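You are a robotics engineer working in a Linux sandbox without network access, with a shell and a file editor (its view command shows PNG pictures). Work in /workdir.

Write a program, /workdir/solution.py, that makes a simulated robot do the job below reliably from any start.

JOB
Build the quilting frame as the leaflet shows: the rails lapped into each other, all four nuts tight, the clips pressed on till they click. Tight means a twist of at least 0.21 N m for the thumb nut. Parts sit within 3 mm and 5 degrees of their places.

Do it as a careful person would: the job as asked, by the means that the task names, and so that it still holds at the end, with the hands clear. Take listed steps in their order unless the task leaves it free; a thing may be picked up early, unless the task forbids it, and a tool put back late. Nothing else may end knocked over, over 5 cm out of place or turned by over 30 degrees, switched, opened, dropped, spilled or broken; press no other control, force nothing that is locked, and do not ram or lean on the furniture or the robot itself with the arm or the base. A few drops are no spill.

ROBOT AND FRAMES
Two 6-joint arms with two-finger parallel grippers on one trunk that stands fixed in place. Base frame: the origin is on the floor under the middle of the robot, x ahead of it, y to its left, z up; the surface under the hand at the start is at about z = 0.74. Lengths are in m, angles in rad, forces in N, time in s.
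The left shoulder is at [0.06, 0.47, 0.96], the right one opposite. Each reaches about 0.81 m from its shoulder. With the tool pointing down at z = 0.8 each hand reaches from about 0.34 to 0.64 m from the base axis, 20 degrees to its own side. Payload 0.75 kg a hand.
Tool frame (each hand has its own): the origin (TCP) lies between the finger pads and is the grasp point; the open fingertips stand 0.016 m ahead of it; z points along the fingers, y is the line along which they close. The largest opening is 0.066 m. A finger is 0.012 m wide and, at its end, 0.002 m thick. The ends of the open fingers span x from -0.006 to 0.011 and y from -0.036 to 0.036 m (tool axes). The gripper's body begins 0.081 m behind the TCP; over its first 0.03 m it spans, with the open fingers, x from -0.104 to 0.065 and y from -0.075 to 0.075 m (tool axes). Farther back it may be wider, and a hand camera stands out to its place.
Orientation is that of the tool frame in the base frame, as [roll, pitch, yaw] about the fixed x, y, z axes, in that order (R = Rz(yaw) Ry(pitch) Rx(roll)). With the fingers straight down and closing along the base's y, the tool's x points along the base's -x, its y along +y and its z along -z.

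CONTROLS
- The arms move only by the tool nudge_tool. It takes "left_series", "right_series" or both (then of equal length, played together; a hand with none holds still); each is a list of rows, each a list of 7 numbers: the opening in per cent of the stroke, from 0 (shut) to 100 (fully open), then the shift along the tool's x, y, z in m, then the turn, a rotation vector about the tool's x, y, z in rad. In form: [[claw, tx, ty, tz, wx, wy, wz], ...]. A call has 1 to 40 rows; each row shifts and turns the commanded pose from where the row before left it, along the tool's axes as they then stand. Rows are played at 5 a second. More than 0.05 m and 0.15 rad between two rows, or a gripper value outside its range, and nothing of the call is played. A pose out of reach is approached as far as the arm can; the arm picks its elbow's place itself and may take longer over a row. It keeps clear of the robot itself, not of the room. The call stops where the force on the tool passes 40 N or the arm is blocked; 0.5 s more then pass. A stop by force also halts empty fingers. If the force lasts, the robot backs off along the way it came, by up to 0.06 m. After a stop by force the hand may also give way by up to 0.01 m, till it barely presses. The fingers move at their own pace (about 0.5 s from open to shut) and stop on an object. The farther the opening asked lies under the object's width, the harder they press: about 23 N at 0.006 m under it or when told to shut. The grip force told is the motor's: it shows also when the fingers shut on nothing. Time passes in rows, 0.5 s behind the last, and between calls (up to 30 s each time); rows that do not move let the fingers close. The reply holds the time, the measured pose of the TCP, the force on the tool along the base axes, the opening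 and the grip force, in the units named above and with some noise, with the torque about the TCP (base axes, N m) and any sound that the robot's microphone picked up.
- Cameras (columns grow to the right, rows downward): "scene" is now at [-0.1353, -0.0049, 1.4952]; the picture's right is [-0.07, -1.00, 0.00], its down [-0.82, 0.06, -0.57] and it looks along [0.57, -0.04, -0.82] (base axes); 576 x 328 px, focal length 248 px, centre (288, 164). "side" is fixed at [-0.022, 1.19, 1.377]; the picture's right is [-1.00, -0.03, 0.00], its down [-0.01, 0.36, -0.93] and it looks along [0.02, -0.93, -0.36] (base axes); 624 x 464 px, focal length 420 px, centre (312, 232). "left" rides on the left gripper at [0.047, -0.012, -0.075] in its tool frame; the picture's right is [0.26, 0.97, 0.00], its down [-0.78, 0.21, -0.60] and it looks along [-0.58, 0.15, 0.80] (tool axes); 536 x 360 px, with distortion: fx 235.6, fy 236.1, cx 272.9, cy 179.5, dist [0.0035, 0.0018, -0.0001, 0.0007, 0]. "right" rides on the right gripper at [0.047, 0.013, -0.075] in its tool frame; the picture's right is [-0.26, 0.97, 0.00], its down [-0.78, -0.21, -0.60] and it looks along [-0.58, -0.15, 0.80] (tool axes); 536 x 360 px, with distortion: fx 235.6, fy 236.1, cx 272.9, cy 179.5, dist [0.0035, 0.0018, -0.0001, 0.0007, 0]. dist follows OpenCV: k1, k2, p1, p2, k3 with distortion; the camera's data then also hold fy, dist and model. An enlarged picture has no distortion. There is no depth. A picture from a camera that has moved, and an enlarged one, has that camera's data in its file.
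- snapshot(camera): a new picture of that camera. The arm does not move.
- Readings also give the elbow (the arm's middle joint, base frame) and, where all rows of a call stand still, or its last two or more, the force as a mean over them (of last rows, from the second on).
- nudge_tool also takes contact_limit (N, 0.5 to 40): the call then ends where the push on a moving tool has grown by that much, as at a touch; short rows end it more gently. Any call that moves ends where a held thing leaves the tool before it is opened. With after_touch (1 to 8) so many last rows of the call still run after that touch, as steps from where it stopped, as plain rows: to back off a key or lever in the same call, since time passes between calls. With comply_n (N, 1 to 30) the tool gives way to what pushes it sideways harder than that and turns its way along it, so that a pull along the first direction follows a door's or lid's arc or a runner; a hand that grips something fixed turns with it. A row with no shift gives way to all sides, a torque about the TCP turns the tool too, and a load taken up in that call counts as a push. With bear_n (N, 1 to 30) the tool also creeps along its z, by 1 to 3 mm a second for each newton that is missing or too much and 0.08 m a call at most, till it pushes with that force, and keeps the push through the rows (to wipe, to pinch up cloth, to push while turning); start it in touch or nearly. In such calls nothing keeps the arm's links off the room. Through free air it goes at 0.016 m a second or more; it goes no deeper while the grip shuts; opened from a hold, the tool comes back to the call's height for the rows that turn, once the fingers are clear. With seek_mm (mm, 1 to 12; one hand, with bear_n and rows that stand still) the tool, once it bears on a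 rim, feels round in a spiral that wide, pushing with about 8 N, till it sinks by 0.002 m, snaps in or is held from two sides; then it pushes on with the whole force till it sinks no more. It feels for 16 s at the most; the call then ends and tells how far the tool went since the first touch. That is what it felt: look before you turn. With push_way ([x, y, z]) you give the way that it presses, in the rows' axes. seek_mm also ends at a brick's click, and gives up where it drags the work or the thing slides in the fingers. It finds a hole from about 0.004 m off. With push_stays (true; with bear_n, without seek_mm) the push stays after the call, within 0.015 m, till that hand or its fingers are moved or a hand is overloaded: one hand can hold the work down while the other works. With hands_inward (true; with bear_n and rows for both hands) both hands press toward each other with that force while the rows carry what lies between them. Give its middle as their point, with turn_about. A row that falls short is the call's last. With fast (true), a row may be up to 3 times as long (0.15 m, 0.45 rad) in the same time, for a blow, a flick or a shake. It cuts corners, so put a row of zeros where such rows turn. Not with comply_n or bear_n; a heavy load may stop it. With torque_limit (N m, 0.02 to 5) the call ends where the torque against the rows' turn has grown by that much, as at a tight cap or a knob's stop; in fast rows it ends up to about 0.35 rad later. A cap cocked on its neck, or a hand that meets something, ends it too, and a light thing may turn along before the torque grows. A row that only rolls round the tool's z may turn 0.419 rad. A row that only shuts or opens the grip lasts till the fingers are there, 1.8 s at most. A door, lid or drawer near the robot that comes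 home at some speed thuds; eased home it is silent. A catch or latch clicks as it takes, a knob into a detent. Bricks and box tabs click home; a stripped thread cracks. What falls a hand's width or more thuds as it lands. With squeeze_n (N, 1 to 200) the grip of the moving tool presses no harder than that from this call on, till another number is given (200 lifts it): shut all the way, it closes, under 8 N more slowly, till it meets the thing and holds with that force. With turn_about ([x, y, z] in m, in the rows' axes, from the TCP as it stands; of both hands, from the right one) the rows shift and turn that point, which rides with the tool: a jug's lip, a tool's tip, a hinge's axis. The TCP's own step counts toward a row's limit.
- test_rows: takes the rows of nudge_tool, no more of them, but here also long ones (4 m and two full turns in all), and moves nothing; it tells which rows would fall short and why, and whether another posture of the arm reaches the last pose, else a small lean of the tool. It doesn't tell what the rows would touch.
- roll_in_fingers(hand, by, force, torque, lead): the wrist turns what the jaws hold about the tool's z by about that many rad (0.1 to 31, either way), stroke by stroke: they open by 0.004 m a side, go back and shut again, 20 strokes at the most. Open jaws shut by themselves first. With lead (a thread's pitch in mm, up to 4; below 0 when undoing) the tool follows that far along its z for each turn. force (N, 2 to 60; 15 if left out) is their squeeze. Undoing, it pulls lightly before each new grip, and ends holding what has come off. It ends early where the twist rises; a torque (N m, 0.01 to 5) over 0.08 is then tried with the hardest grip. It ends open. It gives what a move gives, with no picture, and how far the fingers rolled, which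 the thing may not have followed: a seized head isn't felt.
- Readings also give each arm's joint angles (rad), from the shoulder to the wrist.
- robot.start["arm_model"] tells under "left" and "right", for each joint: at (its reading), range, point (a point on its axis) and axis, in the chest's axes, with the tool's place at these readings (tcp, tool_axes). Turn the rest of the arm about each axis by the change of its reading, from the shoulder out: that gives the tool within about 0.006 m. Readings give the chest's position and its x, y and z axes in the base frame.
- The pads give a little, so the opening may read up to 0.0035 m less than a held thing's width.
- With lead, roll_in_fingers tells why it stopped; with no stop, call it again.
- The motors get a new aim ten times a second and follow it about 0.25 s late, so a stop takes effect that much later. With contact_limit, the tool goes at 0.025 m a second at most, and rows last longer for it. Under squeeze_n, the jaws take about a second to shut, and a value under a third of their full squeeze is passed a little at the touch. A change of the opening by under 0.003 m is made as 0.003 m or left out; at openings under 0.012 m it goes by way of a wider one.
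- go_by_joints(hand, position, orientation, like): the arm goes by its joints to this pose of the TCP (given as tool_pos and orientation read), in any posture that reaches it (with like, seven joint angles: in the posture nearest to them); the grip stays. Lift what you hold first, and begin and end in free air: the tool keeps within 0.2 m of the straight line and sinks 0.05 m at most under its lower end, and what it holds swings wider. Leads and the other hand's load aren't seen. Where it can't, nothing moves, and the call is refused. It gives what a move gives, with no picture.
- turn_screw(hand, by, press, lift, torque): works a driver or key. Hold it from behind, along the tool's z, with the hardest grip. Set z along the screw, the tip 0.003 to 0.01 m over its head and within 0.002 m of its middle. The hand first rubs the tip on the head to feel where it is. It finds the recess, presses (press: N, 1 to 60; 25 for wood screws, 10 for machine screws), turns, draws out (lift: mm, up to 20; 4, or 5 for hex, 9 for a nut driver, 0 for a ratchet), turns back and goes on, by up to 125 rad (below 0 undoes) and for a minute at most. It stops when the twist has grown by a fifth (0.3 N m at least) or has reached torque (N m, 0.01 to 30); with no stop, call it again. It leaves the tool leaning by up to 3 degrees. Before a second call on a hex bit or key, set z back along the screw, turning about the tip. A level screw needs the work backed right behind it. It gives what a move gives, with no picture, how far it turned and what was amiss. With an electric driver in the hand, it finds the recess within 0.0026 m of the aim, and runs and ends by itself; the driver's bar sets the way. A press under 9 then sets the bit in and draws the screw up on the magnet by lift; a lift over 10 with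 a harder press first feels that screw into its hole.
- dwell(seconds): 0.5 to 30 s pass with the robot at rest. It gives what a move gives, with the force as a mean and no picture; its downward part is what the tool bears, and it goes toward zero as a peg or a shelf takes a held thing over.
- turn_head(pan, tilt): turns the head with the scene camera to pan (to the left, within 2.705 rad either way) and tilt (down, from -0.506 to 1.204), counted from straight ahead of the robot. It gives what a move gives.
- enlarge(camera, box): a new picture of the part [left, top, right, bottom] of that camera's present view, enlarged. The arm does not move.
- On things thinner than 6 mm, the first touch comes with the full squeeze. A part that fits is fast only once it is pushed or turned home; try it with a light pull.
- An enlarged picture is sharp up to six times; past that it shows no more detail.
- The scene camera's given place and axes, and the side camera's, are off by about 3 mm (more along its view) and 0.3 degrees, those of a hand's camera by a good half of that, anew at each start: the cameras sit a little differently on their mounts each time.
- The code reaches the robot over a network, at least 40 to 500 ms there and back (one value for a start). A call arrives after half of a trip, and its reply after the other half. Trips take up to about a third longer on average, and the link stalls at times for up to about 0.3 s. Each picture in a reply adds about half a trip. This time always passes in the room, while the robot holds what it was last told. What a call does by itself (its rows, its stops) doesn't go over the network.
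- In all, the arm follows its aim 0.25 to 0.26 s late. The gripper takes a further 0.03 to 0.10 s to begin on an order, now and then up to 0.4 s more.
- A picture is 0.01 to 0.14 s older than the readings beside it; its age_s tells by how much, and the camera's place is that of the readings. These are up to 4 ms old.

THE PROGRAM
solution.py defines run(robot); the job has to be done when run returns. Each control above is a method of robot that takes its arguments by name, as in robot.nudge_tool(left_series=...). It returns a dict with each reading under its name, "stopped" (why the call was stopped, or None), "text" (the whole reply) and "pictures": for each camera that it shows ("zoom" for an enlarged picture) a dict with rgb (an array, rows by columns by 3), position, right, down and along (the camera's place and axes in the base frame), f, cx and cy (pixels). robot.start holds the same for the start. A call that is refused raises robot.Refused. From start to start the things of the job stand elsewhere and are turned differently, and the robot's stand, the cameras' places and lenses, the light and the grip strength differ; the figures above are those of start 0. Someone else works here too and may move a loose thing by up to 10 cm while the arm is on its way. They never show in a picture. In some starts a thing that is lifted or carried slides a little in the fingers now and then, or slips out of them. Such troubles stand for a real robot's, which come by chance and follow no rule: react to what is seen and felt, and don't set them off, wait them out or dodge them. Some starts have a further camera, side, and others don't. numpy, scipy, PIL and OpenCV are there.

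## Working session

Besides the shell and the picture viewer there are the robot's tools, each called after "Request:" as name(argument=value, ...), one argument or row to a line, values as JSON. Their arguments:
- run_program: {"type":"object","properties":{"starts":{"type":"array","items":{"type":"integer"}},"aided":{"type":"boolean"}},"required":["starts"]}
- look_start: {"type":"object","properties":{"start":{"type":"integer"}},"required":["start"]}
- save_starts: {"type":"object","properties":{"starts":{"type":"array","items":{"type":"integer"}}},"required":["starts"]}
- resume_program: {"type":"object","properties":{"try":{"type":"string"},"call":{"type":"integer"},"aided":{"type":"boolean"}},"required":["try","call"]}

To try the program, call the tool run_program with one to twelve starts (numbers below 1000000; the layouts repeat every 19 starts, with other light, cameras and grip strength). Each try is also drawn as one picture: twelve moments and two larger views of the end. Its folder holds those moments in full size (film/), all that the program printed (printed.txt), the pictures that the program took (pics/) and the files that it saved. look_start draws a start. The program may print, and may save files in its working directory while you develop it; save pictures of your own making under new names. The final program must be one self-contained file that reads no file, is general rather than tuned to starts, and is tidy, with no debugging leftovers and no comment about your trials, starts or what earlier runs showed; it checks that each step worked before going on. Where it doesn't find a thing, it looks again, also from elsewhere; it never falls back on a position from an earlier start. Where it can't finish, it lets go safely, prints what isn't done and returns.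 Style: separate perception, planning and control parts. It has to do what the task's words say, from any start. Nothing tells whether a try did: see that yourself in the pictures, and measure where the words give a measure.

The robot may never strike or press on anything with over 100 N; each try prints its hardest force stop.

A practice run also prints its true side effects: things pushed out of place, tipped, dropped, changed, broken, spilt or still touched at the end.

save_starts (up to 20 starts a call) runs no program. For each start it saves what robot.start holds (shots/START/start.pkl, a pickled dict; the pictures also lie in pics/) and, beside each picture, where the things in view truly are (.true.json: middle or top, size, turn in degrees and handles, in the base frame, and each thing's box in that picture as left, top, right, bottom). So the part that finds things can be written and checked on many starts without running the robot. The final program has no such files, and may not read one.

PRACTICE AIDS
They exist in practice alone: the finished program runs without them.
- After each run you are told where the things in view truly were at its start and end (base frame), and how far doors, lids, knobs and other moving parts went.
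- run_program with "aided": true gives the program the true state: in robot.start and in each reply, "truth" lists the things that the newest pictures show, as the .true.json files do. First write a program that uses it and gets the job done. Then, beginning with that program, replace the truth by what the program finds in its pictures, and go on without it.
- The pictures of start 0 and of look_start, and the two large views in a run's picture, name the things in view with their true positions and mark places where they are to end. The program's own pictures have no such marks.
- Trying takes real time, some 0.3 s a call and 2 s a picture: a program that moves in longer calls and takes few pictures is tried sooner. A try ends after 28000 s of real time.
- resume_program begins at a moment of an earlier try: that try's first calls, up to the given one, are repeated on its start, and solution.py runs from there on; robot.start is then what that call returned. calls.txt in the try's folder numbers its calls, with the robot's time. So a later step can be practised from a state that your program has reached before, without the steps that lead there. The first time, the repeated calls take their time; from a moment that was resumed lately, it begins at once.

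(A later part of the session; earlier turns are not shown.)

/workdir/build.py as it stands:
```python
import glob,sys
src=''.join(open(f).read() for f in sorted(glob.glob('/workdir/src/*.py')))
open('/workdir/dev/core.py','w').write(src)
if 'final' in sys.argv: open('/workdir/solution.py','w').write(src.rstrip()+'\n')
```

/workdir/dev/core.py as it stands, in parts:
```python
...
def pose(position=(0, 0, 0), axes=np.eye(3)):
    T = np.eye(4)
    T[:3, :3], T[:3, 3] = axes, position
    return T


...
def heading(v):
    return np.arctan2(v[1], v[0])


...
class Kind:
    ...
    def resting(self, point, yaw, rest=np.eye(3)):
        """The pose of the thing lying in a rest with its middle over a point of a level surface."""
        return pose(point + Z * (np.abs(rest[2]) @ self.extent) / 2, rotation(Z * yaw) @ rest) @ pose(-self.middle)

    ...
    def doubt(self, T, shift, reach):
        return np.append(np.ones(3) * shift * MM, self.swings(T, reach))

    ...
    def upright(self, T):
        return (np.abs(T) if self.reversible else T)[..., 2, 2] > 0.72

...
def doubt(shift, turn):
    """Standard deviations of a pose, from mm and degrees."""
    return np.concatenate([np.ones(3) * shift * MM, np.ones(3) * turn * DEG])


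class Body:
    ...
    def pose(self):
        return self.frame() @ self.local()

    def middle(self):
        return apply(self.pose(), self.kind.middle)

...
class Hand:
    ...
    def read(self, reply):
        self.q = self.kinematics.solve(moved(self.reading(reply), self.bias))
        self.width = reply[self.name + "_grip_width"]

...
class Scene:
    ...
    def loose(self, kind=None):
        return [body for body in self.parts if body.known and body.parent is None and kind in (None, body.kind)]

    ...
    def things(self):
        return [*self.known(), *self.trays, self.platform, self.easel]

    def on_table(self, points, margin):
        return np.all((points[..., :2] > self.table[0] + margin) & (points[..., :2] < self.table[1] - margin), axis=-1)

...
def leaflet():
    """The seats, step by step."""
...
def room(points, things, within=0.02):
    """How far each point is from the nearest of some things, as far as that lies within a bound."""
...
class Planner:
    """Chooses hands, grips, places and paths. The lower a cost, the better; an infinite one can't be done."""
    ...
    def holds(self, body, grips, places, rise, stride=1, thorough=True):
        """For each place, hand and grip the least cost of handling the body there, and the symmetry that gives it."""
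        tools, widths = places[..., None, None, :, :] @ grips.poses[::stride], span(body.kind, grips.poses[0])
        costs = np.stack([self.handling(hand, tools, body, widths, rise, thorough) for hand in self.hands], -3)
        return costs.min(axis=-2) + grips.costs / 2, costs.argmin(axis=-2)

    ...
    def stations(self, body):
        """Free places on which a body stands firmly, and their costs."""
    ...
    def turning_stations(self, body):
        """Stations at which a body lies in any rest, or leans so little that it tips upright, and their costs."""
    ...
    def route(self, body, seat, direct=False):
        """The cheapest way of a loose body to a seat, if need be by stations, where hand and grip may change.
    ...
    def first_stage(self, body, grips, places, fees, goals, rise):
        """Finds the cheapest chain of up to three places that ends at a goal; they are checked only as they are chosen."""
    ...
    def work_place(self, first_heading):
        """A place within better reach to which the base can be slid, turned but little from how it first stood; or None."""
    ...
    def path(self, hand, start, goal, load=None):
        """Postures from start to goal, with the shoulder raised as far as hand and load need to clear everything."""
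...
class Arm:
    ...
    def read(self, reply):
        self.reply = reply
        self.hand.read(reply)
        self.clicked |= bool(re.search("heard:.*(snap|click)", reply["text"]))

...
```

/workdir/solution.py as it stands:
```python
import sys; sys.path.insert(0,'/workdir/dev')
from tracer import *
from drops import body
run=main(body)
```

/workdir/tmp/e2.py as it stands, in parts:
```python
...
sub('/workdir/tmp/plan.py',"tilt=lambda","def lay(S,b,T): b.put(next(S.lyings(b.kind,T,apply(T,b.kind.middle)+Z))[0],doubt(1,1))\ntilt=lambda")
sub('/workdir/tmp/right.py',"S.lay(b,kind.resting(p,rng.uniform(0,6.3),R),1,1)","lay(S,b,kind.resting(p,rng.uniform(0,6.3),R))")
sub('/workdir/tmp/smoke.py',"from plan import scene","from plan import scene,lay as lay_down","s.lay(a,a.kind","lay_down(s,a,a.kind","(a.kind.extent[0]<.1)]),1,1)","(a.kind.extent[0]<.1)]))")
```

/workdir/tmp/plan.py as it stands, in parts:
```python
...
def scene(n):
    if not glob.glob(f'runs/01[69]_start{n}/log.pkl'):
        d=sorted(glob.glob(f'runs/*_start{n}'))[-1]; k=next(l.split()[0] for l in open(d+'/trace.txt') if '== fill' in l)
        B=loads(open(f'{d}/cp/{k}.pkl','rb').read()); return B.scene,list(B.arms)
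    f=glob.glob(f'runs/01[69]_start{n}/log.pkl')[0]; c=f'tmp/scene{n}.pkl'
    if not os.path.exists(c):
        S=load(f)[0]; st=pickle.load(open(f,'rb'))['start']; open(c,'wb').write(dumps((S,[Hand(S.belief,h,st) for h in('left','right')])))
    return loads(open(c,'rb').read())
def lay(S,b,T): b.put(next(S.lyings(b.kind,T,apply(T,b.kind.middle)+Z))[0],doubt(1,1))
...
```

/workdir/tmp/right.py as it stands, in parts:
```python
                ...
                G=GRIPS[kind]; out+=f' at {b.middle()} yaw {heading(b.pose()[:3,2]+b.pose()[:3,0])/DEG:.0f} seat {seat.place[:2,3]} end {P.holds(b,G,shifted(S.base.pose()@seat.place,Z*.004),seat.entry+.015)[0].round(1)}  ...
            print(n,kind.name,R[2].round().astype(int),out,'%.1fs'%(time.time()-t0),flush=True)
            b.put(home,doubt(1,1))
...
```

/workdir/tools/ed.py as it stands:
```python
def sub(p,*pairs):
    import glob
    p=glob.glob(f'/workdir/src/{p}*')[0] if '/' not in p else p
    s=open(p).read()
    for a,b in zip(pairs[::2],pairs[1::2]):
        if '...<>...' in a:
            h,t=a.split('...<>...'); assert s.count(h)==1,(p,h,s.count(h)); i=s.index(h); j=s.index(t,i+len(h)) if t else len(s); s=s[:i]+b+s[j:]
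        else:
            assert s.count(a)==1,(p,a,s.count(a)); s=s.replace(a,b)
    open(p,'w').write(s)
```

```bash
cd /workdir; python3 - <<'EOF'
import re
s=open('tmp/right.py').read()
s=re.sub(r" seat \{seat.place\[:2,3\]\} end.*\n","'\n",s)
open('tmp/right.py','w').write(s)
EOF
(ROUND=1 timeout 560 python3 tmp/right.py 4 0 8 > tmp/p1.txt 2>&1 & ROUND=1 timeout 560 python3 tmp/right.py 16 10 14 > tmp/p2.txt 2>&1; wait); cat tmp/p1.txt tmp/p2.txt | sed -E 's/ end \[.*//; s/  */ /g' | cut -c1-130
```

```text
4 leg [-1 0 0] infL-115 at [ 0.73 -0.29 0.75] yaw -106 0.2s
4 leg [-1 0 0] 5.3R-39 1.4s
4 leg [-1 0 0] 4.3R30>-60(up1.0) 1.0R46 2.4s
4 thumb nut [ 0 0 -1] infL155 at [ 0.53 -0.44 0.75] yaw 167 0.3s
4 thumb nut [-1 0 0] 0.7R-34 0.1s
4 thumb nut [1 0 0] infL65 at [ 0.62 -0.48 0.75] yaw 0 0.3s
0 leg [-1 0 0] 3.6R-15>75(up1.0) 0.4R35 3.6s
0 leg [-1 0 0] 3.6R-34 3.4s
0 leg [-1 0 0] 8.2R0>0(up0.0) 0.7R-49 7.8s
0 thumb nut [ 0 0 -1] 11.1R-45>45(up0.0) 6.6R0>0(up0.0) 0.6R-34 2.4s
0 thumb nut [-1 0 0] 0.7R-44 0.2s
0 thumb nut [1 0 0] 6.5R0>0(up0.0) 0.7R-34 1.0s
8 leg [-1 0 0] 3.0R-34 0.2s
8 leg [-1 0 0] 8.1R-15>75(up-1.0) 0.0R0 2.1s
8 leg [-1 0 0] 1.3R-34 0.2s
8 thumb nut [ 0 0 -1] 8.5R45>-45(up0.0) 0.6R-34 2.1s
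8 thumb nut [-1 0 0] 0.9R-34 0.2s
8 thumb nut [1 0 0] 4.0R-15>50(up0.9) 0.0R10 1.1s
132
16 leg [-1 0 0] 1.3R-39 0.2s
16 leg [-1 0 0] 1.4R-34 0.2s
16 leg [-1 0 0] 2.1R-34 0.2s
16 thumb nut [ 0 0 -1] 7.0R45>-45(up0.0) 8.3R0>0(up0.0) 0.7R-39 3.7s
16 thumb nut [-1 0 0] 4.0R-15>50(up0.9) 0.9R46 1.0s
16 thumb nut [1 0 0] 0.8R-34 0.1s
10 leg [-1 0 0] infL-115 at [ 0.79 -0.29 0.75] yaw -4 0.2s
10 leg [-1 0 0] 6.1R-15>75(up1.0) 0.3L28 2.7s
10 leg [-1 0 0] infL-115 at [ 0.7 -0.17 0.76] yaw -175 0.2s
10 thumb nut [ 0 0 -1] 7.9R45>-45(up0.0) 4.4R-15>50(up0.9) 1.0R46 3.3s
10 thumb nut [-1 0 0] 6.3R0>0(up0.0) 0.8R-39 2.7s
10 thumb nut [1 0 0] infL65 at [ 0.72 -0.35 0.76] yaw 86 0.1s
14 leg [-1 0 0] 6.0R0>0(up0.0) 0.8R-34 5.9s
14 leg [-1 0 0] 8.2R0>0(up0.0) 0.9R-34 5.8s
14 leg [-1 0 0] 0.7R-39 0.1s
14 thumb nut [ 0 0 -1] infL155 at [ 0.48 -0.45 0.76] yaw 166 0.5s
14 thumb nut [-1 0 0] 2.8R-34 0.2s
14 thumb nut [1 0 0] 0.7R-39 0.1s
134
```

```bash
cd /workdir; python3 - <<'EOF'
s=open('tmp/right.py').read()
s=s.replace("            print(n,kind.name","                A=ALL_ROUND[kind]; out+=f' rough {P.holds(b,A,b.pose(),.04,1,False)[0].min():.1f} start {P.holds(b,A,b.pose(),.04)[0].min():.1f} near '+str([(t.kind.name,round(1e3*room(b.middle()[None],[t],.05)[0])) for t in S.things() if t is not b and room(b.middle()[None],[t],.05)[0]<.045])\n            if c==np.inf or k==5 or not os.environ.get('BAD'): print(n,kind.name")
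open('tmp/right.py','w').write(s)
EOF
(BAD=1 ROUND=1 timeout 560 python3 tmp/right.py 4 0 8 > tmp/p1.txt 2>&1 & BAD=1 ROUND=1 timeout 560 python3 tmp/right.py 16 10 14 > tmp/p2.txt 2>&1; wait); cat tmp/p1.txt tmp/p2.txt | sed -E 's/ end \[.*//; s/  */ /g' | cut -c1-230
```

```text
4 leg [-1 0 0] infL-115 at [ 0.73 -0.29 0.75] yaw -106 rough 0.5 start inf near [('parts tray', 28)] 0.2s
4 thumb nut [ 0 0 -1] infL155 at [ 0.53 -0.44 0.75] yaw 167 rough 0.0 start 0.0 near [('parts tray', 25)] 0.4s
4 thumb nut [1 0 0] infL65 at [ 0.62 -0.48 0.75] yaw 0 rough 0.0 start 0.0 near [] 0.3s
132
10 leg [-1 0 0] infL-115 at [ 0.79 -0.29 0.75] yaw -4 rough inf start inf near [('easel', 33)] 0.1s
10 leg [-1 0 0] infL-115 at [ 0.7 -0.17 0.76] yaw -175 rough 0.6 start inf near [('parts tray', 21)] 0.2s
10 thumb nut [1 0 0] infL65 at [ 0.72 -0.35 0.76] yaw 86 rough 0.3 start inf near [('parts tray', 16)] 0.2s
14 thumb nut [ 0 0 -1] infL155 at [ 0.48 -0.45 0.76] yaw 166 rough 0.0 start 0.0 near [('clip', 20), ('clip', 23), ('parts tray', 8)] 0.7s
134
```

```bash
cd /workdir; cat > tmp/d1.py <<'EOF'
import sys; sys.path.insert(0,'tmp')
from plan import *
S,H=scene(4); P=Planner(S,H); S.base.put(P.work_place(heading(S.base.pose()[:3,0])),doubt(1,1))
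L=leaflet()
for step in L[:4]:
    for seat in step: S.loose(seat.kind)[0].put(S.base.pose()@seat.place,doubt(1,1),S.base)
b=S.loose(NUT)[0]; lay(S,b,NUT.resting(np.array([.53,-.44,.74]),1,NUT.rests[1]))
pl,fees=P.stations(b); print(len(pl),S.table)
places,fees=P.turning_stations(b); print(np.isfinite(fees).mean(),fees.min())
A=ALL_ROUND[NUT]; print(P.holds(b,A,b.pose(),.04)[0].round(1))
print(P.first_stage(b,A,places,fees,NUT.upright(places),.04)[0], P.route(b,L[4][0])[0])
for p in ([.53,-.44],[.55,-.44],[.53,-.42],[.62,-.48]):
  for s in L[4]:
    lay(S,b,NUT.resting(np.array([*p,.74]),3,NUT.rests[1])); print(P.route(b,s)[0],end=' ')
EOF
python3 tmp/d1.py
```

```text
108 [[ 0.35 -0.6 ]
 [ 0.93  0.59]]
1.0 2.5000004698222544
[[inf inf inf inf inf inf inf inf inf inf inf inf inf inf inf inf inf inf inf inf inf inf inf inf]
 [inf inf inf inf inf inf inf inf inf inf 0.2 0.  0.  0.1 0.4 0.8 inf inf inf inf inf inf inf inf]]
inf inf
inf inf inf inf inf inf inf inf inf inf inf inf inf inf inf inf 
```

```bash
cd /workdir; cat > tmp/e5.py <<'EOF'
import sys; sys.path.insert(0,'tools')
from ed import sub
sub('50_','''    def stations(self, body):
        """Free places on which a body stands firmly, and their costs."""''','''    def stations(self, body, aside):
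        """Free places, up to so far to either side, on which a body stands firmly, and their costs."""''',
'(np.abs(spots[:, 1]) < 0.33)','(np.abs(spots[:, 1]) < aside)',
'''        places, fees = self.stations(body)
        fees += 20''','''        places, fees = self.stations(body, 0.6)
        fees += 1.5 * ~self.scene.on_table(places[:, :3, 3], 0.08)
        fees += 20''',
'places, fees = self.stations(body)\n','places, fees = self.stations(body, 0.33)\n')
EOF
python3 tmp/e5.py; python3 build.py; (BAD=1 ROUND=1 timeout 560 python3 tmp/right.py 4 0 8 3 5 6 > tmp/p1.txt 2>&1 & BAD=1 ROUND=1 timeout 560 python3 tmp/right.py 16 10 14 15 7 1 2 > tmp/p2.txt 2>&1; wait); cat tmp/p1.txt tmp/p2.txt | sed -E 's/ end \[.*//; s/  */ /g' | cut -c1-230
printf "import sys; sys.path.insert(0,'/workdir/dev')\nfrom tracer import *\nrun=main()\n" > solution.py; (python3 tmp/smoke.py 0 > tmp/p1.txt 2>&1 & python3 tmp/smoke.py 1 0.02 4 > tmp/p2.txt 2>&1; wait); cat tmp/p1.txt tmp/p2.txt | cut -c1-200
```

```text
4 leg [-1 0 0] infL-115 at [ 0.73 -0.29 0.75] yaw -106 rough 0.5 start inf near [('parts tray', 28)] 0.2s
3 thumb nut [-1 0 0] infL-115 at [ 0.58 -0.15 0.75] yaw 145 rough 0.1 start inf near [('base', 26)] 0.4s
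3 thumb nut [1 0 0] infL65 at [ 0.51 -0.09 0.77] yaw 25 rough 0.0 start inf near [('base', 14), ('leg', 41)] 0.3s
132
10 leg [-1 0 0] infL-115 at [ 0.79 -0.29 0.75] yaw -4 rough inf start inf near [('easel', 33)] 0.2s
10 leg [-1 0 0] infL-115 at [ 0.7 -0.17 0.76] yaw -175 rough 0.6 start inf near [('parts tray', 21)] 0.3s
10 thumb nut [1 0 0] infL65 at [ 0.72 -0.35 0.76] yaw 86 rough 0.3 start inf near [('parts tray', 16)] 0.2s
15 leg [-1 0 0] infL-115 at [ 0.76 -0.51 0.75] yaw 86 rough inf start inf near [] 0.2s
15 leg [-1 0 0] infL-115 at [ 0.74 -0.39 0.75] yaw 129 rough 0.5 start inf near [('parts tray', 38), ('easel', 32)] 0.2s
134
1256 1650 END cpu 51 rss 179
BUILT
      1 TROUBLE the thumb nut isn't seen where it should be
1698 2122 END cpu 112 rss 212
BUILT
```

Request:
run_program(
  starts=[99,101,103,104,105,106,107,108,109,110,111,113],
)

```text
start 99: the program ran to its end; ended at 2743 s after 2061 calls; force stops 0; side effects: none; picture: runs/032_start99/film.png
truly, at the start (base frame, m): frame base middle [0.543, 0.01, 0.797], turned -171.0 degrees; long rail middle [0.555, 0.206, 0.757], turned -12.0 degrees; short rail middle [0.578, 0.312, 0.757], turned -12.0 degrees; long rail middle [0.566, 0.259, 0.757], turned -12.0 degrees; short rail middle [0.589, 0.365, 0.757], turned -12.0 degrees; turned leg middle [0.648, -0.227, 0.778], turned 30.0 degrees; turned leg middle [0.662, -0.273, 0.778], turned -90.0 degrees; washer middle [0.512, -0.273, 0.757], turned -90.0 degrees; turned leg middle [0.632, -0.328, 0.778], turned -44.0 degrees; washer middle [0.512, -0.327, 0.757], turned -90.0 degrees; turned leg middle [0.625, -0.385, 0.778], turned 98.0 degrees; washer middle [0.512, -0.381, 0.757], turned -90.0 degrees; thumb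 nut middle [0.594, -0.205, 0.756], turned -163.0 degrees; quilt clip middle [0.437, -0.219, 0.756], turned 0.0 degrees; thumb nut middle [0.587, -0.273, 0.756], turned -90.0 degrees; quilt clip middle [0.437, -0.273, 0.756], turned 0.0 degrees
truly, at the end (base frame, m): frame base middle [0.451, -0.056, 0.797], turned -177.0 degrees; long rail middle [0.446, 0.019, 0.829], turned 3.0 degrees; short rail middle [0.341, -0.062, 0.829], turned -87.0 degrees; long rail middle [0.455, -0.131, 0.829], turned -177.0 degrees; short rail middle [0.56, -0.05, 0.829], turned -87.0 degrees; turned leg middle [0.557, 0.025, 0.79], turned 115.0 degrees; turned leg middle [0.565, -0.125, 0.79], turned -77.0 degrees; washer middle [0.565, -0.124, 0.838], turned -116.0 degrees; turned leg middle [0.346, -0.137, 0.79], turned -40.0 degrees; washer middle [0.337, 0.013, 0.838], turned -47.0 degrees; turned leg middle [0.337, 0.012, 0.79], turned 151.0 degrees; washer middle [0.345, -0.137, 0.838], turned -46.0 degrees; thumb nut middle [0.565, -0.124, 0.849], turned 175.0 degrees; quilt clip middle [0.341, -0.062, 0.83], turned -87.0 degrees; thumb nut middle [0.557, 0.025, 0.849], turned -17.0 degrees; quilt clip middle [0.446, 0.019, 0.831], turned -177.0 degrees
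BUILT

start 101: the program ran to its end; ended at 3335 s after 1874 calls; force stops 0; side effects: none; picture: runs/032_start101/film.png
truly, at the start (base frame, m): frame base middle [0.425, 0.049, 0.797], turned 103.0 degrees; long rail middle [0.4, 0.249, 0.757], turned 0.0 degrees; short rail middle [0.4, 0.357, 0.757], turned 0.0 degrees; long rail middle [0.4, 0.303, 0.757], turned 0.0 degrees; short rail middle [0.467, 0.439, 0.757], turned 176.0 degrees; turned leg middle [0.512, -0.169, 0.778], turned -90.0 degrees; washer middle [0.362, -0.169, 0.757], turned -90.0 degrees; turned leg middle [0.512, -0.223, 0.778], turned -90.0 degrees; washer middle [0.362, -0.223, 0.757], turned -90.0 degrees; turned leg middle [0.535, -0.288, 0.778], turned 156.0 degrees; turned leg middle [0.488, -0.327, 0.778], turned -18.0 degrees; thumb nut middle [0.437, -0.169, 0.756], turned -90.0 degrees; quilt clip middle [0.296, -0.148, 0.756], turned -32.0 degrees; thumb nut middle [0.418, -0.216, 0.756], turned -139.0 degrees; quilt clip middle [0.287, -0.223, 0.756], turned 0.0 degrees; thumb nut middle [0.437, -0.277, 0.756], turned -90.0 degrees
truly, at the end (base frame, m): frame base middle [0.323, 0.016, 0.797], turned 84.0 degrees; long rail middle [0.248, 0.024, 0.829], turned -96.0 degrees; short rail middle [0.311, -0.093, 0.829], turned 174.0 degrees; long rail middle [0.397, 0.008, 0.829], turned 84.0 degrees; short rail middle [0.335, 0.125, 0.829], turned 174.0 degrees; turned leg middle [0.261, 0.133, 0.79], turned -66.0 degrees; washer middle [0.41, 0.117, 0.838], turned -147.0 degrees; turned leg middle [0.386, -0.101, 0.79], turned -67.0 degrees; turned leg middle [0.41, 0.117, 0.79], turned 134.0 degrees; washer middle [0.386, -0.102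, 0.838], turned -77.0 degrees; turned leg middle [0.236, -0.085, 0.79], turned 27.0 degrees; washer middle [0.237, -0.085, 0.838], turned -56.0 degrees; thumb nut middle [0.41, 0.117, 0.849], turned -140.0 degrees; quilt clip middle [0.335, 0.125, 0.83], turned -6.0 degrees; thumb nut middle [0.261, 0.134, 0.849], turned -160.0 degrees; quilt clip middle [0.397, 0.008, 0.831], turned -96.0 degrees
BUILT

start 103: the program ran to its end; ended at 4054 s after 2288 calls; force stops 0; side effects: none; picture: runs/032_start103/film.png
truly, at the start (base frame, m): frame base middle [0.522, 0.046, 0.797], turned 99.0 degrees; long rail middle [0.45, 0.251, 0.757], turned -1.0 degrees; short rail middle [0.452, 0.359, 0.757], turned -1.0 degrees; long rail middle [0.451, 0.305, 0.757], turned -1.0 degrees; short rail middle [0.42, 0.415, 0.757], turned -6.0 degrees; turned leg middle [0.537, -0.146, 0.778], turned -171.0 degrees; washer middle [0.414, -0.168, 0.757], turned -90.0 degrees; turned leg middle [0.564, -0.221, 0.778], turned -90.0 degrees; washer middle [0.414, -0.222, 0.757], turned -90.0 degrees; turned leg middle [0.564, -0.275, 0.778], turned -90.0 degrees; washer middle [0.414, -0.276, 0.757], turned -90.0 degrees; turned leg middle [0.565, -0.329, 0.778], turned -90.0 degrees; washer middle [0.415, -0.33, 0.757], turned -90.0 degrees; thumb nut middle [0.489, -0.167, 0.756], turned -90.0 degrees; quilt clip middle [0.339, -0.168, 0.756], turned 0.0 degrees; thumb nut middle [0.489, -0.221, 0.756], turned -90.0 degrees
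truly, at the end (base frame, m): frame base middle [0.329, 0.022, 0.797], turned 96.0 degrees; long rail middle [0.255, 0.015, 0.829], turned -84.0 degrees; short rail middle [0.318, 0.132, 0.829], turned 6.0 degrees; long rail middle [0.403, 0.029, 0.829], turned 96.0 degrees; short rail middle [0.34, -0.087, 0.829], turned -175.0 degrees; turned leg middle [0.393, 0.139, 0.79], turned -178.0 degrees; washer middle [0.393, 0.139, 0.838], turned -124.0 degrees; turned leg middle [0.244, 0.124, 0.79], turned -82.0 degrees; washer middle [0.244, 0.124, 0.838], turned -82.0 degrees; turned leg middle [0.415, -0.08, 0.79], turned -65.0 degrees; washer middle [0.415, -0.08, 0.838], turned -56.0 degrees; turned leg middle [0.266, -0.095, 0.79], turned -49.0 degrees; washer middle [0.266, -0.094, 0.838], turned -46.0 degrees; thumb nut middle [0.393, 0.139, 0.849], turned -119.0 degrees; quilt clip middle [0.255, 0.015, 0.831], turned 96.0 degrees; thumb nut middle [0.244, 0.124, 0.849], turned -3.0 degrees
BUILT

start 104: the program ran to its end; ended at 2790 s after 2104 calls; force stops 0; side effects: none; picture: runs/032_start104/film.png
truly, at the start (base frame, m): frame base middle [0.452, -0.075, 0.797], turned -4.0 degrees; long rail middle [0.43, 0.123, 0.757], turned -14.0 degrees; short rail middle [0.455, 0.228, 0.757], turned -14.0 degrees; long rail middle [0.468, 0.174, 0.757], turned 163.0 degrees; short rail middle [0.468, 0.281, 0.757], turned -14.0 degrees; turned leg middle [0.536, -0.298, 0.778], turned -125.0 degrees; washer middle [0.413, -0.319, 0.757], turned -90.0 degrees; turned leg middle [0.563, -0.373, 0.778], turned -90.0 degrees; washer middle [0.413, -0.373, 0.757], turned -90.0 degrees; turned leg middle [0.563, -0.427,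 0.778], turned -90.0 degrees; washer middle [0.413, -0.427, 0.757], turned -90.0 degrees; turned leg middle [0.563, -0.481, 0.778], turned -90.0 degrees; washer middle [0.413, -0.481, 0.757], turned -90.0 degrees; thumb nut middle [0.488, -0.319, 0.756], turned -90.0 degrees; quilt clip middle [0.338, -0.319, 0.756], turned 0.0 degrees; thumb nut middle [0.488, -0.373, 0.756], turned -90.0 degrees
truly, at the end (base frame, m): frame base middle [0.368, -0.067, 0.797], turned 5.0 degrees; long rail middle [0.374, -0.142, 0.829], turned -175.0 degrees; short rail middle [0.478, -0.058, 0.829], turned -86.0 degrees; long rail middle [0.362, 0.007, 0.829], turned -175.0 degrees; short rail middle [0.259, -0.077, 0.829], turned -86.0 degrees; turned leg middle [0.265, -0.152, 0.79], turned -93.0 degrees; washer middle [0.471, 0.017, 0.838], turned -96.0 degrees; turned leg middle [0.471, 0.017, 0.79], turned -31.0 degrees; washer middle [0.484, -0.132, 0.838], turned -137.0 degrees; turned leg middle [0.253, -0.002, 0.79], turned -39.0 degrees; washer middle [0.265, -0.151, 0.838], turned -34.0 degrees; turned leg middle [0.485, -0.132, 0.79], turned -48.0 degrees; washer middle [0.252, -0.002, 0.838], turned -26.0 degrees; thumb nut middle [0.471, 0.017, 0.849], turned -14.0 degrees; quilt clip middle [0.374, -0.142, 0.831], turned 5.0 degrees; thumb nut middle [0.252, -0.002, 0.849], turned -56.0 degrees
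BUILT

start 105: the program ran to its end; ended at 3022 s after 2162 calls; force stops 0; side effects: none; picture: runs/032_start105/film.png
truly, at the start (base frame, m): frame base middle [0.55, -0.004, 0.797], turned -102.0 degrees; long rail middle [0.596, 0.22, 0.757], turned 3.0 degrees; short rail middle [0.59, 0.328, 0.757], turned 3.0 degrees; long rail middle [0.593, 0.274, 0.757], turned 3.0 degrees; short rail middle [0.588, 0.382, 0.757], turned 3.0 degrees; turned leg middle [0.663, -0.219, 0.778], turned -90.0 degrees; turned leg middle [0.685, -0.275, 0.778], turned -115.0 degrees; washer middle [0.513, -0.273, 0.757], turned -90.0 degrees; turned leg middle [0.689, -0.337, 0.778], turned -70.0 degrees; washer middle [0.513, -0.327, 0.757], turned -90.0 degrees; turned leg middle [0.676, -0.407, 0.778], turned -132.0 degrees; washer middle [0.513, -0.381, 0.757], turned -90.0 degrees; thumb nut middle [0.588, -0.219, 0.756], turned -90.0 degrees; quilt clip middle [0.451, -0.22, 0.756], turned -133.0 degrees; thumb nut middle [0.588, -0.273, 0.756], turned -90.0 degrees; quilt clip middle [0.438, -0.273, 0.756], turned 0.0 degrees
truly, at the end (base frame, m): frame base middle [0.417, -0.028, 0.797], turned -90.0 degrees; long rail middle [0.491, -0.027, 0.829], turned -89.0 degrees; short rail middle [0.415, 0.083, 0.829], turned 0.0 degrees; long rail middle [0.341, -0.028, 0.829], turned -89.0 degrees; short rail middle [0.417, -0.137, 0.829], turned 0.0 degrees; turned leg middle [0.49, 0.083, 0.79], turned -7.0 degrees; washer middle [0.341, 0.081, 0.838], turned -128.0 degrees; turned leg middle [0.493, -0.137, 0.79], turned -112.0 degrees; washer middle [0.342, -0.138, 0.838], turned -60.0 degrees; turned leg middle [0.34, 0.081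, 0.79], turned -6.0 degrees; turned leg middle [0.343, -0.138, 0.79], turned -147.0 degrees; washer middle [0.493, -0.137, 0.838], turned -60.0 degrees; thumb nut middle [0.341, 0.082, 0.849], turned -95.0 degrees; quilt clip middle [0.341, -0.028, 0.831], turned -90.0 degrees; thumb nut middle [0.492, -0.137, 0.849], turned -98.0 degrees; quilt clip middle [0.417, -0.137, 0.83], turned 1.0 degrees
BUILT

start 106: the program ran to its end; ended at 3216 s after 1879 calls; force stops 0; side effects: none; picture: runs/032_start106/film.png
truly, at the start (base frame, m): frame base middle [0.459, -0.006, 0.797], turned -80.0 degrees; long rail middle [0.445, 0.203, 0.757], turned 1.0 degrees; short rail middle [0.401, 0.324, 0.757], turned -1.0 degrees; long rail middle [0.511, 0.265, 0.757], turned 180.0 degrees; short rail middle [0.497, 0.389, 0.757], turned -2.0 degrees; turned leg middle [0.534, -0.254, 0.778], turned 174.0 degrees; washer middle [0.412, -0.219, 0.757], turned -90.0 degrees; turned leg middle [0.585, -0.271, 0.778], turned -150.0 degrees; washer middle [0.412, -0.273, 0.757], turned -90.0 degrees; turned leg middle [0.562, -0.327, 0.778], turned -90.0 degrees; washer middle [0.412, -0.327, 0.757], turned -90.0 degrees; turned leg middle [0.572, -0.399, 0.778], turned 136.0 degrees; washer middle [0.412, -0.381, 0.757], turned -90.0 degrees; thumb nut middle [0.591, -0.222, 0.756], turned 94.0 degrees; quilt clip middle [0.337, -0.219, 0.756], turned 0.0 degrees; thumb nut middle [0.487, -0.273, 0.756], turned -90.0 degrees
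truly, at the end (base frame, m): frame base middle [0.336, -0.032, 0.797], turned -85.0 degrees; long rail middle [0.262, -0.039, 0.829], turned -85.0 degrees; short rail middle [0.346, -0.141, 0.829], turned -175.0 degrees; long rail middle [0.411, -0.025, 0.829], turned 95.0 degrees; short rail middle [0.326, 0.077, 0.829], turned 5.0 degrees; turned leg middle [0.271, -0.147, 0.79], turned -149.0 degrees; washer middle [0.401, 0.084, 0.838], turned -125.0 degrees; turned leg middle [0.401, 0.084, 0.79], turned -137.0 degrees; washer middle [0.252, 0.071, 0.838], turned -4.0 degrees; turned leg middle [0.252, 0.072, 0.79], turned -47.0 degrees; washer middle [0.421, -0.136, 0.838], turned -65.0 degrees; turned leg middle [0.421, -0.135, 0.79], turned 159.0 degrees; washer middle [0.271, -0.148, 0.838], turned -45.0 degrees; thumb nut middle [0.402, 0.084, 0.849], turned -169.0 degrees; quilt clip middle [0.262, -0.039, 0.831], turned 95.0 degrees; thumb nut middle [0.252, 0.071, 0.849], turned -72.0 degrees
BUILT

start 107: the program ran to its end; ended at 3771 s after 2394 calls; force stops 0; side effects: none; picture: runs/032_start107/film.png
truly, at the start (base frame, m): frame base middle [0.555, -0.017, 0.797], turned -81.0 degrees; long rail middle [0.503, 0.203, 0.757], turned -10.0 degrees; short rail middle [0.521, 0.31, 0.757], turned -10.0 degrees; long rail middle [0.512, 0.257, 0.757], turned -10.0 degrees; short rail middle [0.53, 0.363, 0.757], turned -10.0 degrees; turned leg middle [0.582, -0.23, 0.778], turned 59.0 degrees; washer middle [0.462, -0.219, 0.757], turned -90.0 degrees; turned leg middle [0.612, -0.273, 0.778], turned -90.0 degrees; washer middle [0.462, -0.273, 0.757], turned -90.0 degrees; turned leg middle [0.644, -0.327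, 0.778], turned -90.0 degrees; washer middle [0.462, -0.327, 0.757], turned -90.0 degrees; turned leg middle [0.636, -0.378, 0.778], turned -28.0 degrees; washer middle [0.462, -0.381, 0.757], turned -90.0 degrees; thumb nut middle [0.537, -0.219, 0.756], turned -90.0 degrees; quilt clip middle [0.387, -0.219, 0.756], turned 0.0 degrees; thumb nut middle [0.537, -0.273, 0.756], turned -90.0 degrees
truly, at the end (base frame, m): frame base middle [0.373, -0.026, 0.797], turned -84.0 degrees; long rail middle [0.447, -0.017, 0.829], turned -84.0 degrees; short rail middle [0.362, 0.084, 0.829], turned 6.0 degrees; long rail middle [0.298, -0.034, 0.829], turned -84.0 degrees; short rail middle [0.384, -0.135, 0.829], turned 6.0 degrees; turned leg middle [0.31, -0.143, 0.79], turned 86.0 degrees; washer middle [0.436, 0.091, 0.838], turned -114.0 degrees; turned leg middle [0.436, 0.091, 0.79], turned -88.0 degrees; washer middle [0.287, 0.076, 0.838], turned -11.0 degrees; turned leg middle [0.46, -0.127, 0.79], turned -64.0 degrees; washer middle [0.46, -0.127, 0.838], turned -97.0 degrees; turned leg middle [0.287, 0.075, 0.79], turned 32.0 degrees; washer middle [0.311, -0.143, 0.838], turned -54.0 degrees; thumb nut middle [0.436, 0.091, 0.849], turned -117.0 degrees; quilt clip middle [0.298, -0.034, 0.831], turned -84.0 degrees; thumb nut middle [0.287, 0.075, 0.849], turned -80.0 degrees
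BUILT

start 108: the program ran to its end; ended at 3807 s after 2138 calls; force stops 0; side effects: none; picture: runs/032_start108/film.png
truly, at the start (base frame, m): frame base middle [0.49, -0.076, 0.797], turned -90.0 degrees; long rail middle [0.536, 0.125, 0.757], turned 174.0 degrees; short rail middle [0.5, 0.257, 0.757], turned 0.0 degrees; long rail middle [0.5, 0.203, 0.757], turned 0.0 degrees; short rail middle [0.554, 0.342, 0.757], turned 168.0 degrees; turned leg middle [0.613, -0.269, 0.778], turned -90.0 degrees; washer middle [0.463, -0.269, 0.757], turned -90.0 degrees; turned leg middle [0.613, -0.323, 0.778], turned -90.0 degrees; washer middle [0.463, -0.323, 0.757], turned -90.0 degrees; turned leg middle [0.613, -0.377, 0.778], turned -90.0 degrees; washer middle [0.463, -0.377, 0.757], turned -90.0 degrees; turned leg middle [0.613, -0.431, 0.778], turned -90.0 degrees; washer middle [0.463, -0.431, 0.757], turned -90.0 degrees; thumb nut middle [0.551, -0.249, 0.756], turned 7.0 degrees; quilt clip middle [0.36, -0.271, 0.752], turned 90.0 degrees; thumb nut middle [0.538, -0.323, 0.756], turned -90.0 degrees
truly, at the end (base frame, m): frame base middle [0.406, -0.067, 0.797], turned -78.0 degrees; long rail middle [0.332, -0.082, 0.829], turned 102.0 degrees; short rail middle [0.382, 0.042, 0.829], turned 12.0 degrees; long rail middle [0.478, -0.05, 0.829], turned -78.0 degrees; short rail middle [0.429, -0.174, 0.829], turned 12.0 degrees; turned leg middle [0.356, -0.19, 0.79], turned -69.0 degrees; washer middle [0.455, 0.057, 0.838], turned -106.0 degrees; turned leg middle [0.455, 0.057, 0.79], turned -89.0 degrees; washer middle [0.502, -0.158, 0.838], turned -119.0 degrees; turned leg middle [0.503, -0.158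, 0.79], turned -81.0 degrees; washer middle [0.356, -0.19, 0.838], turned -70.0 degrees; turned leg middle [0.309, 0.025, 0.79], turned -18.0 degrees; washer middle [0.31, 0.026, 0.838], turned 14.0 degrees; thumb nut middle [0.455, 0.057, 0.849], turned -23.0 degrees; quilt clip middle [0.429, -0.174, 0.83], turned 13.0 degrees; thumb nut middle [0.356, -0.19, 0.849], turned -68.0 degrees
BUILT

start 109: the program ran to its end; ended at 3002 s after 2216 calls; force stops 0; side effects: none; picture: runs/032_start109/film.png
truly, at the start (base frame, m): frame base middle [0.597, -0.114, 0.797], turned 80.0 degrees; long rail middle [0.555, 0.079, 0.757], turned -179.0 degrees; short rail middle [0.53, 0.207, 0.757], turned -1.0 degrees; long rail middle [0.529, 0.153, 0.757], turned -1.0 degrees; short rail middle [0.59, 0.288, 0.757], turned -165.0 degrees; turned leg middle [0.647, -0.325, 0.778], turned 11.0 degrees; washer middle [0.513, -0.319, 0.757], turned -90.0 degrees; turned leg middle [0.663, -0.373, 0.778], turned -90.0 degrees; washer middle [0.513, -0.373, 0.757], turned -90.0 degrees; turned leg middle [0.628, -0.42, 0.778], turned -92.0 degrees; washer middle [0.513, -0.427, 0.757], turned -90.0 degrees; turned leg middle [0.663, -0.481, 0.778], turned -90.0 degrees; washer middle [0.513, -0.481, 0.757], turned -90.0 degrees; thumb nut middle [0.577, -0.309, 0.756], turned -61.0 degrees; quilt clip middle [0.459, -0.32, 0.756], turned -84.0 degrees; thumb nut middle [0.588, -0.373, 0.756], turned -90.0 degrees
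truly, at the end (base frame, m): frame base middle [0.419, -0.115, 0.797], turned 93.0 degrees; long rail middle [0.494, -0.111, 0.829], turned 93.0 degrees; short rail middle [0.424, -0.224, 0.829], turned 3.0 degrees; long rail middle [0.345, -0.118, 0.829], turned -87.0 degrees; short rail middle [0.414, -0.005, 0.829], turned -177.0 degrees; turned leg middle [0.35, -0.228, 0.79], turned 7.0 degrees; washer middle [0.338, -0.008, 0.838], turned -46.0 degrees; turned leg middle [0.488, -0.002, 0.79], turned -88.0 degrees; washer middle [0.488, -0.001, 0.838], turned -106.0 degrees; turned leg middle [0.339, -0.008, 0.79], turned -49.0 degrees; washer middle [0.35, -0.228, 0.838], turned -56.0 degrees; turned leg middle [0.499, -0.221, 0.79], turned -57.0 degrees; washer middle [0.499, -0.221, 0.838], turned -58.0 degrees; thumb nut middle [0.488, -0.002, 0.849], turned -26.0 degrees; quilt clip middle [0.345, -0.118, 0.831], turned -87.0 degrees; thumb nut middle [0.499, -0.221, 0.849], turned -74.0 degrees
BUILT

start 110: the program ran to its end; ended at 2580 s after 1876 calls; force stops 0; side effects: none; picture: runs/032_start110/film.png
truly, at the start (base frame, m): frame base middle [0.567, -0.118, 0.797], turned -5.0 degrees; long rail middle [0.593, 0.077, 0.757], turned 1.0 degrees; short rail middle [0.632, 0.275, 0.757], turned 108.0 degrees; long rail middle [0.541, 0.148, 0.757], turned 1.0 degrees; short rail middle [0.458, 0.273, 0.757], turned -158.0 degrees; turned leg middle [0.656, -0.303, 0.778], turned -151.0 degrees; washer middle [0.512, -0.319, 0.757], turned -90.0 degrees; turned leg middle [0.646, -0.375, 0.778], turned -9.0 degrees; washer middle [0.512, -0.373, 0.757], turned -90.0 degrees; turned leg middle [0.688, -0.436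, 0.778], turned 5.0 degrees; washer middle [0.512, -0.427, 0.757], turned -90.0 degrees; turned leg middle [0.611, -0.488, 0.778], turned 7.0 degrees; washer middle [0.512, -0.481, 0.757], turned -90.0 degrees; thumb nut middle [0.587, -0.319, 0.756], turned -90.0 degrees; quilt clip middle [0.437, -0.319, 0.756], turned 0.0 degrees; thumb nut middle [0.587, -0.373, 0.756], turned -90.0 degrees
truly, at the end (base frame, m): frame base middle [0.436, -0.161, 0.796], turned -3.0 degrees; long rail middle [0.432, -0.236, 0.828], turned 177.0 degrees; short rail middle [0.546, -0.167, 0.829], turned -93.0 degrees; long rail middle [0.44, -0.085, 0.828], turned -3.0 degrees; short rail middle [0.327, -0.154, 0.827], turned 87.0 degrees; turned leg middle [0.55, -0.092, 0.79], turned -155.0 degrees; washer middle [0.549, -0.093, 0.838], turned -124.0 degrees; turned leg middle [0.331, -0.08, 0.788], turned 36.0 degrees; washer middle [0.541, -0.242, 0.838], turned -75.0 degrees; turned leg middle [0.322, -0.229, 0.788], turned 94.0 degrees; washer middle [0.322, -0.229, 0.836], turned -52.0 degrees; turned leg middle [0.541, -0.242, 0.79], turned 33.0 degrees; washer middle [0.331, -0.079, 0.836], turned -33.0 degrees; thumb nut middle [0.55, -0.093, 0.849], turned -118.0 degrees; quilt clip middle [0.327, -0.154, 0.828], turned -94.0 degrees; thumb nut middle [0.321, -0.229, 0.846], turned -74.0 degrees
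BUILT

start 111: the program ran to its end; ended at 2984 s after 1504 calls; force stops 0; side effects: none; picture: runs/032_start111/film.png
truly, at the start (base frame, m): frame base middle [0.491, 0.046, 0.797], turned 17.0 degrees; long rail middle [0.538, 0.234, 0.757], turned -2.0 degrees; short rail middle [0.542, 0.342, 0.757], turned -2.0 degrees; long rail middle [0.54, 0.288, 0.757], turned -2.0 degrees; short rail middle [0.477, 0.405, 0.757], turned 173.0 degrees; turned leg middle [0.591, -0.149, 0.778], turned -6.0 degrees; washer middle [0.463, -0.169, 0.757], turned -90.0 degrees; turned leg middle [0.613, -0.223, 0.778], turned -90.0 degrees; washer middle [0.463, -0.223, 0.757], turned -90.0 degrees; turned leg middle [0.636, -0.299, 0.778], turned -81.0 degrees; washer middle [0.463, -0.277, 0.757], turned -90.0 degrees; turned leg middle [0.591, -0.334, 0.778], turned -104.0 degrees; washer middle [0.463, -0.331, 0.757], turned -90.0 degrees; thumb nut middle [0.542, -0.157, 0.756], turned -170.0 degrees; quilt clip middle [0.365, -0.165, 0.756], turned 146.0 degrees; thumb nut middle [0.538, -0.223, 0.756], turned -90.0 degrees
truly, at the end (base frame, m): frame base middle [0.403, -0.018, 0.797], turned 5.0 degrees; long rail middle [0.396, 0.057, 0.829], turned 6.0 degrees; short rail middle [0.512, -0.007, 0.829], turned -85.0 degrees; long rail middle [0.41, -0.092, 0.829], turned -174.0 degrees; short rail middle [0.293, -0.029, 0.829], turned 95.0 degrees; turned leg middle [0.301, -0.103, 0.79], turned -16.0 degrees; turned leg middle [0.505, 0.068, 0.79], turned -3.0 degrees; washer middle [0.519, -0.082, 0.838], turned -133.0 degrees; turned leg middle [0.286, 0.046, 0.79], turned -36.0 degrees; washer middle [0.287, 0.046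, 0.838], turned -37.0 degrees; turned leg middle [0.52, -0.082, 0.79], turned -68.0 degrees; washer middle [0.301, -0.102, 0.838], turned -55.0 degrees; thumb nut middle [0.505, 0.068, 0.849], turned 106.0 degrees; quilt clip middle [0.396, 0.057, 0.831], turned 5.0 degrees; thumb nut middle [0.52, -0.082, 0.849], turned -84.0 degrees; quilt clip middle [0.293, -0.029, 0.83], turned 96.0 degrees
BUILT

start 113: the program ran to its end; ended at 3103 s after 1777 calls; force stops 0; side effects: none; picture: runs/032_start113/film.png
truly, at the start (base frame, m): frame base middle [0.457, -0.003, 0.797], turned 83.0 degrees; long rail middle [0.436, 0.199, 0.757], turned 3.0 degrees; short rail middle [0.431, 0.307, 0.757], turned 3.0 degrees; long rail middle [0.434, 0.253, 0.757], turned 3.0 degrees; short rail middle [0.404, 0.366, 0.757], turned 8.0 degrees; turned leg middle [0.513, -0.219, 0.778], turned -90.0 degrees; washer middle [0.363, -0.219, 0.757], turned -90.0 degrees; turned leg middle [0.513, -0.273, 0.778], turned -90.0 degrees; washer middle [0.363, -0.273, 0.757], turned -90.0 degrees; turned leg middle [0.513, -0.327, 0.778], turned -90.0 degrees; washer middle [0.363, -0.327, 0.757], turned -90.0 degrees; turned leg middle [0.513, -0.381, 0.778], turned -90.0 degrees; washer middle [0.363, -0.381, 0.757], turned -90.0 degrees; thumb nut middle [0.438, -0.219, 0.756], turned -90.0 degrees; quilt clip middle [0.305, -0.217, 0.756], turned -11.0 degrees; thumb nut middle [0.468, -0.268, 0.756], turned 35.0 degrees
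truly, at the end (base frame, m): frame base middle [0.323, -0.035, 0.797], turned 93.0 degrees; long rail middle [0.248, -0.039, 0.829], turned -87.0 degrees; short rail middle [0.318, 0.074, 0.829], turned 2.0 degrees; long rail middle [0.398, -0.032, 0.829], turned 93.0 degrees; short rail middle [0.328, -0.145, 0.829], turned 2.0 degrees; turned leg middle [0.393, 0.078, 0.79], turned -84.0 degrees; washer middle [0.393, 0.077, 0.838], turned -139.0 degrees; turned leg middle [0.242, 0.071, 0.79], turned -68.0 degrees; washer middle [0.243, 0.071, 0.838], turned -119.0 degrees; turned leg middle [0.403, -0.142, 0.79], turned -69.0 degrees; washer middle [0.253, -0.149, 0.838], turned -58.0 degrees; turned leg middle [0.253, -0.148, 0.79], turned -52.0 degrees; washer middle [0.403, -0.142, 0.838], turned -67.0 degrees; thumb nut middle [0.243, 0.071, 0.849], turned -80.0 degrees; quilt clip middle [0.248, -0.039, 0.831], turned 93.0 degrees; thumb nut middle [0.393, 0.078, 0.849], turned 98.0 degrees
BUILT
```

```bash
cd /workdir; cp -r src tmp/src_032; for d in runs/032_*; do echo "${d#runs/032_}: $(tail -1 $d/trace.txt | cut -c11-) twists $(grep 'twist:' $d/trace.txt | awk '{printf "%s ",$4}') snaps $(grep -c 'heard: snap' $d/trace.txt) thuds $(grep -c 'heard: thud' $d/trace.txt)"; grep "TROUBLE" $d/trace.txt | sed 's/  */ /g' | cut -c1-100; done
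```

```text
start101: END cpu 98 rss 209 twists 0.08 0.06 0.08 0.08 0.06 0.35 0.06 0.03 0.07 0.05 0.16 0.36 0.08 0.01 0.05 0.09 0.41 0.35  snaps 4 thuds 0
1615 2878 TROUBLE the fingers slid off the nut
start103: END cpu 108 rss 208 twists 0.07 0.11 0.06 0.09 0.09 0.06 0.10 0.07 0.09 0.38 0.05 0.13 0.11 0.11 0.05 0.10 0.09 0.07 0.37 0.06 0.08 0.04 0.02 0.05 0.09 0.10 0.29 0.38 0.09 0.04 0.15 0.38  snaps 4 thuds 0
start104: END cpu 92 rss 206 twists 0.02 0.08 0.03 0.04 0.05 0.00 0.04 0.35 0.06 0.05 0.09 0.07 0.03 0.04 0.15 0.34 0.34 0.07 0.03 0.04 0.04 0.06 0.09 0.02 0.37 0.37  snaps 4 thuds 0
start105: END cpu 96 rss 201 twists 0.03 0.10 0.03 0.03 0.03 0.00 0.04 0.35 0.02 0.07 0.02 0.10 0.04 0.35 0.01 0.02 0.04 0.36 0.06 0.06 0.09 0.08 0.04 0.33 0.36  snaps 4 thuds 0
start106: END cpu 101 rss 210 twists 0.05 0.06 0.34 0.37 0.06 0.08 0.08 0.04 0.03 0.08 0.05 0.03 0.38 0.03 0.09 0.10 0.04 0.06 0.04 0.37  snaps 4 thuds 0
start107: END cpu 104 rss 215 twists 0.03 0.06 0.13 0.07 0.02 0.07 0.05 0.07 0.35 0.09 0.05 0.06 0.11 0.05 0.11 0.10 0.37 0.07 0.05 0.10 0.09 0.05 0.09 0.07 0.12 0.38 0.06 0.04 0.05 0.05 0.09 0.14 0.39  snaps 4 thuds 0
1838 2897 TROUBLE the thumb nut isn't seen where it should be
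start108: END cpu 117 rss 218 twists 0.34 0.05 0.05 0.32 0.41 0.01 0.05 0.04 0.07 0.07 0.07 0.41 0.06 0.09 0.03 0.02 0.07 0.09 0.05 0.06 0.21 0.39  snaps 4 thuds 1
 295 588 TROUBLE the long rail has left the fingers
 583 1150 TROUBLE the washer has left the fingers
1160 2217 TROUBLE the thumb nut has left the fingers
1528 2847 TROUBLE the thumb nut isn't seen where it should be
start109: END cpu 94 rss 201 twists 0.37 0.07 0.06 0.13 0.10 0.39 0.10 0.02 0.04 0.04 0.05 0.08 0.08 0.03 0.04 0.35 0.06 0.04 0.08 0.09 0.08 0.06 0.06 0.12 0.09 0.34  snaps 4 thuds 0
start110: END cpu 91 rss 207 twists 0.03 0.05 0.05 0.01 0.02 0.02 0.29 0.35 0.05 0.34 0.39 0.07 0.07 0.34 0.37  snaps 4 thuds 0
1619 2273 TROUBLE the base isn't seen where it should be
start111: END cpu 87 rss 213 twists 0.38 0.34 0.38 0.40  snaps 4 thuds 0
 961 1910 TROUBLE the thumb nut isn't seen where it should be
start113: END cpu 99 rss 207 twists 0.35 0.36 0.08 0.04 0.04 0.08 0.03 0.09 0.10 0.10 0.37 0.02 0.05 0.08 0.06 0.00 0.34  snaps 4 thuds 0
start99: END cpu 89 rss 205 twists 0.39 0.39 0.12 0.05 0.03 0.12 0.08 0.02 0.06 0.02 0.23 0.35 0.04 0.37  snaps 4 thuds 0
```

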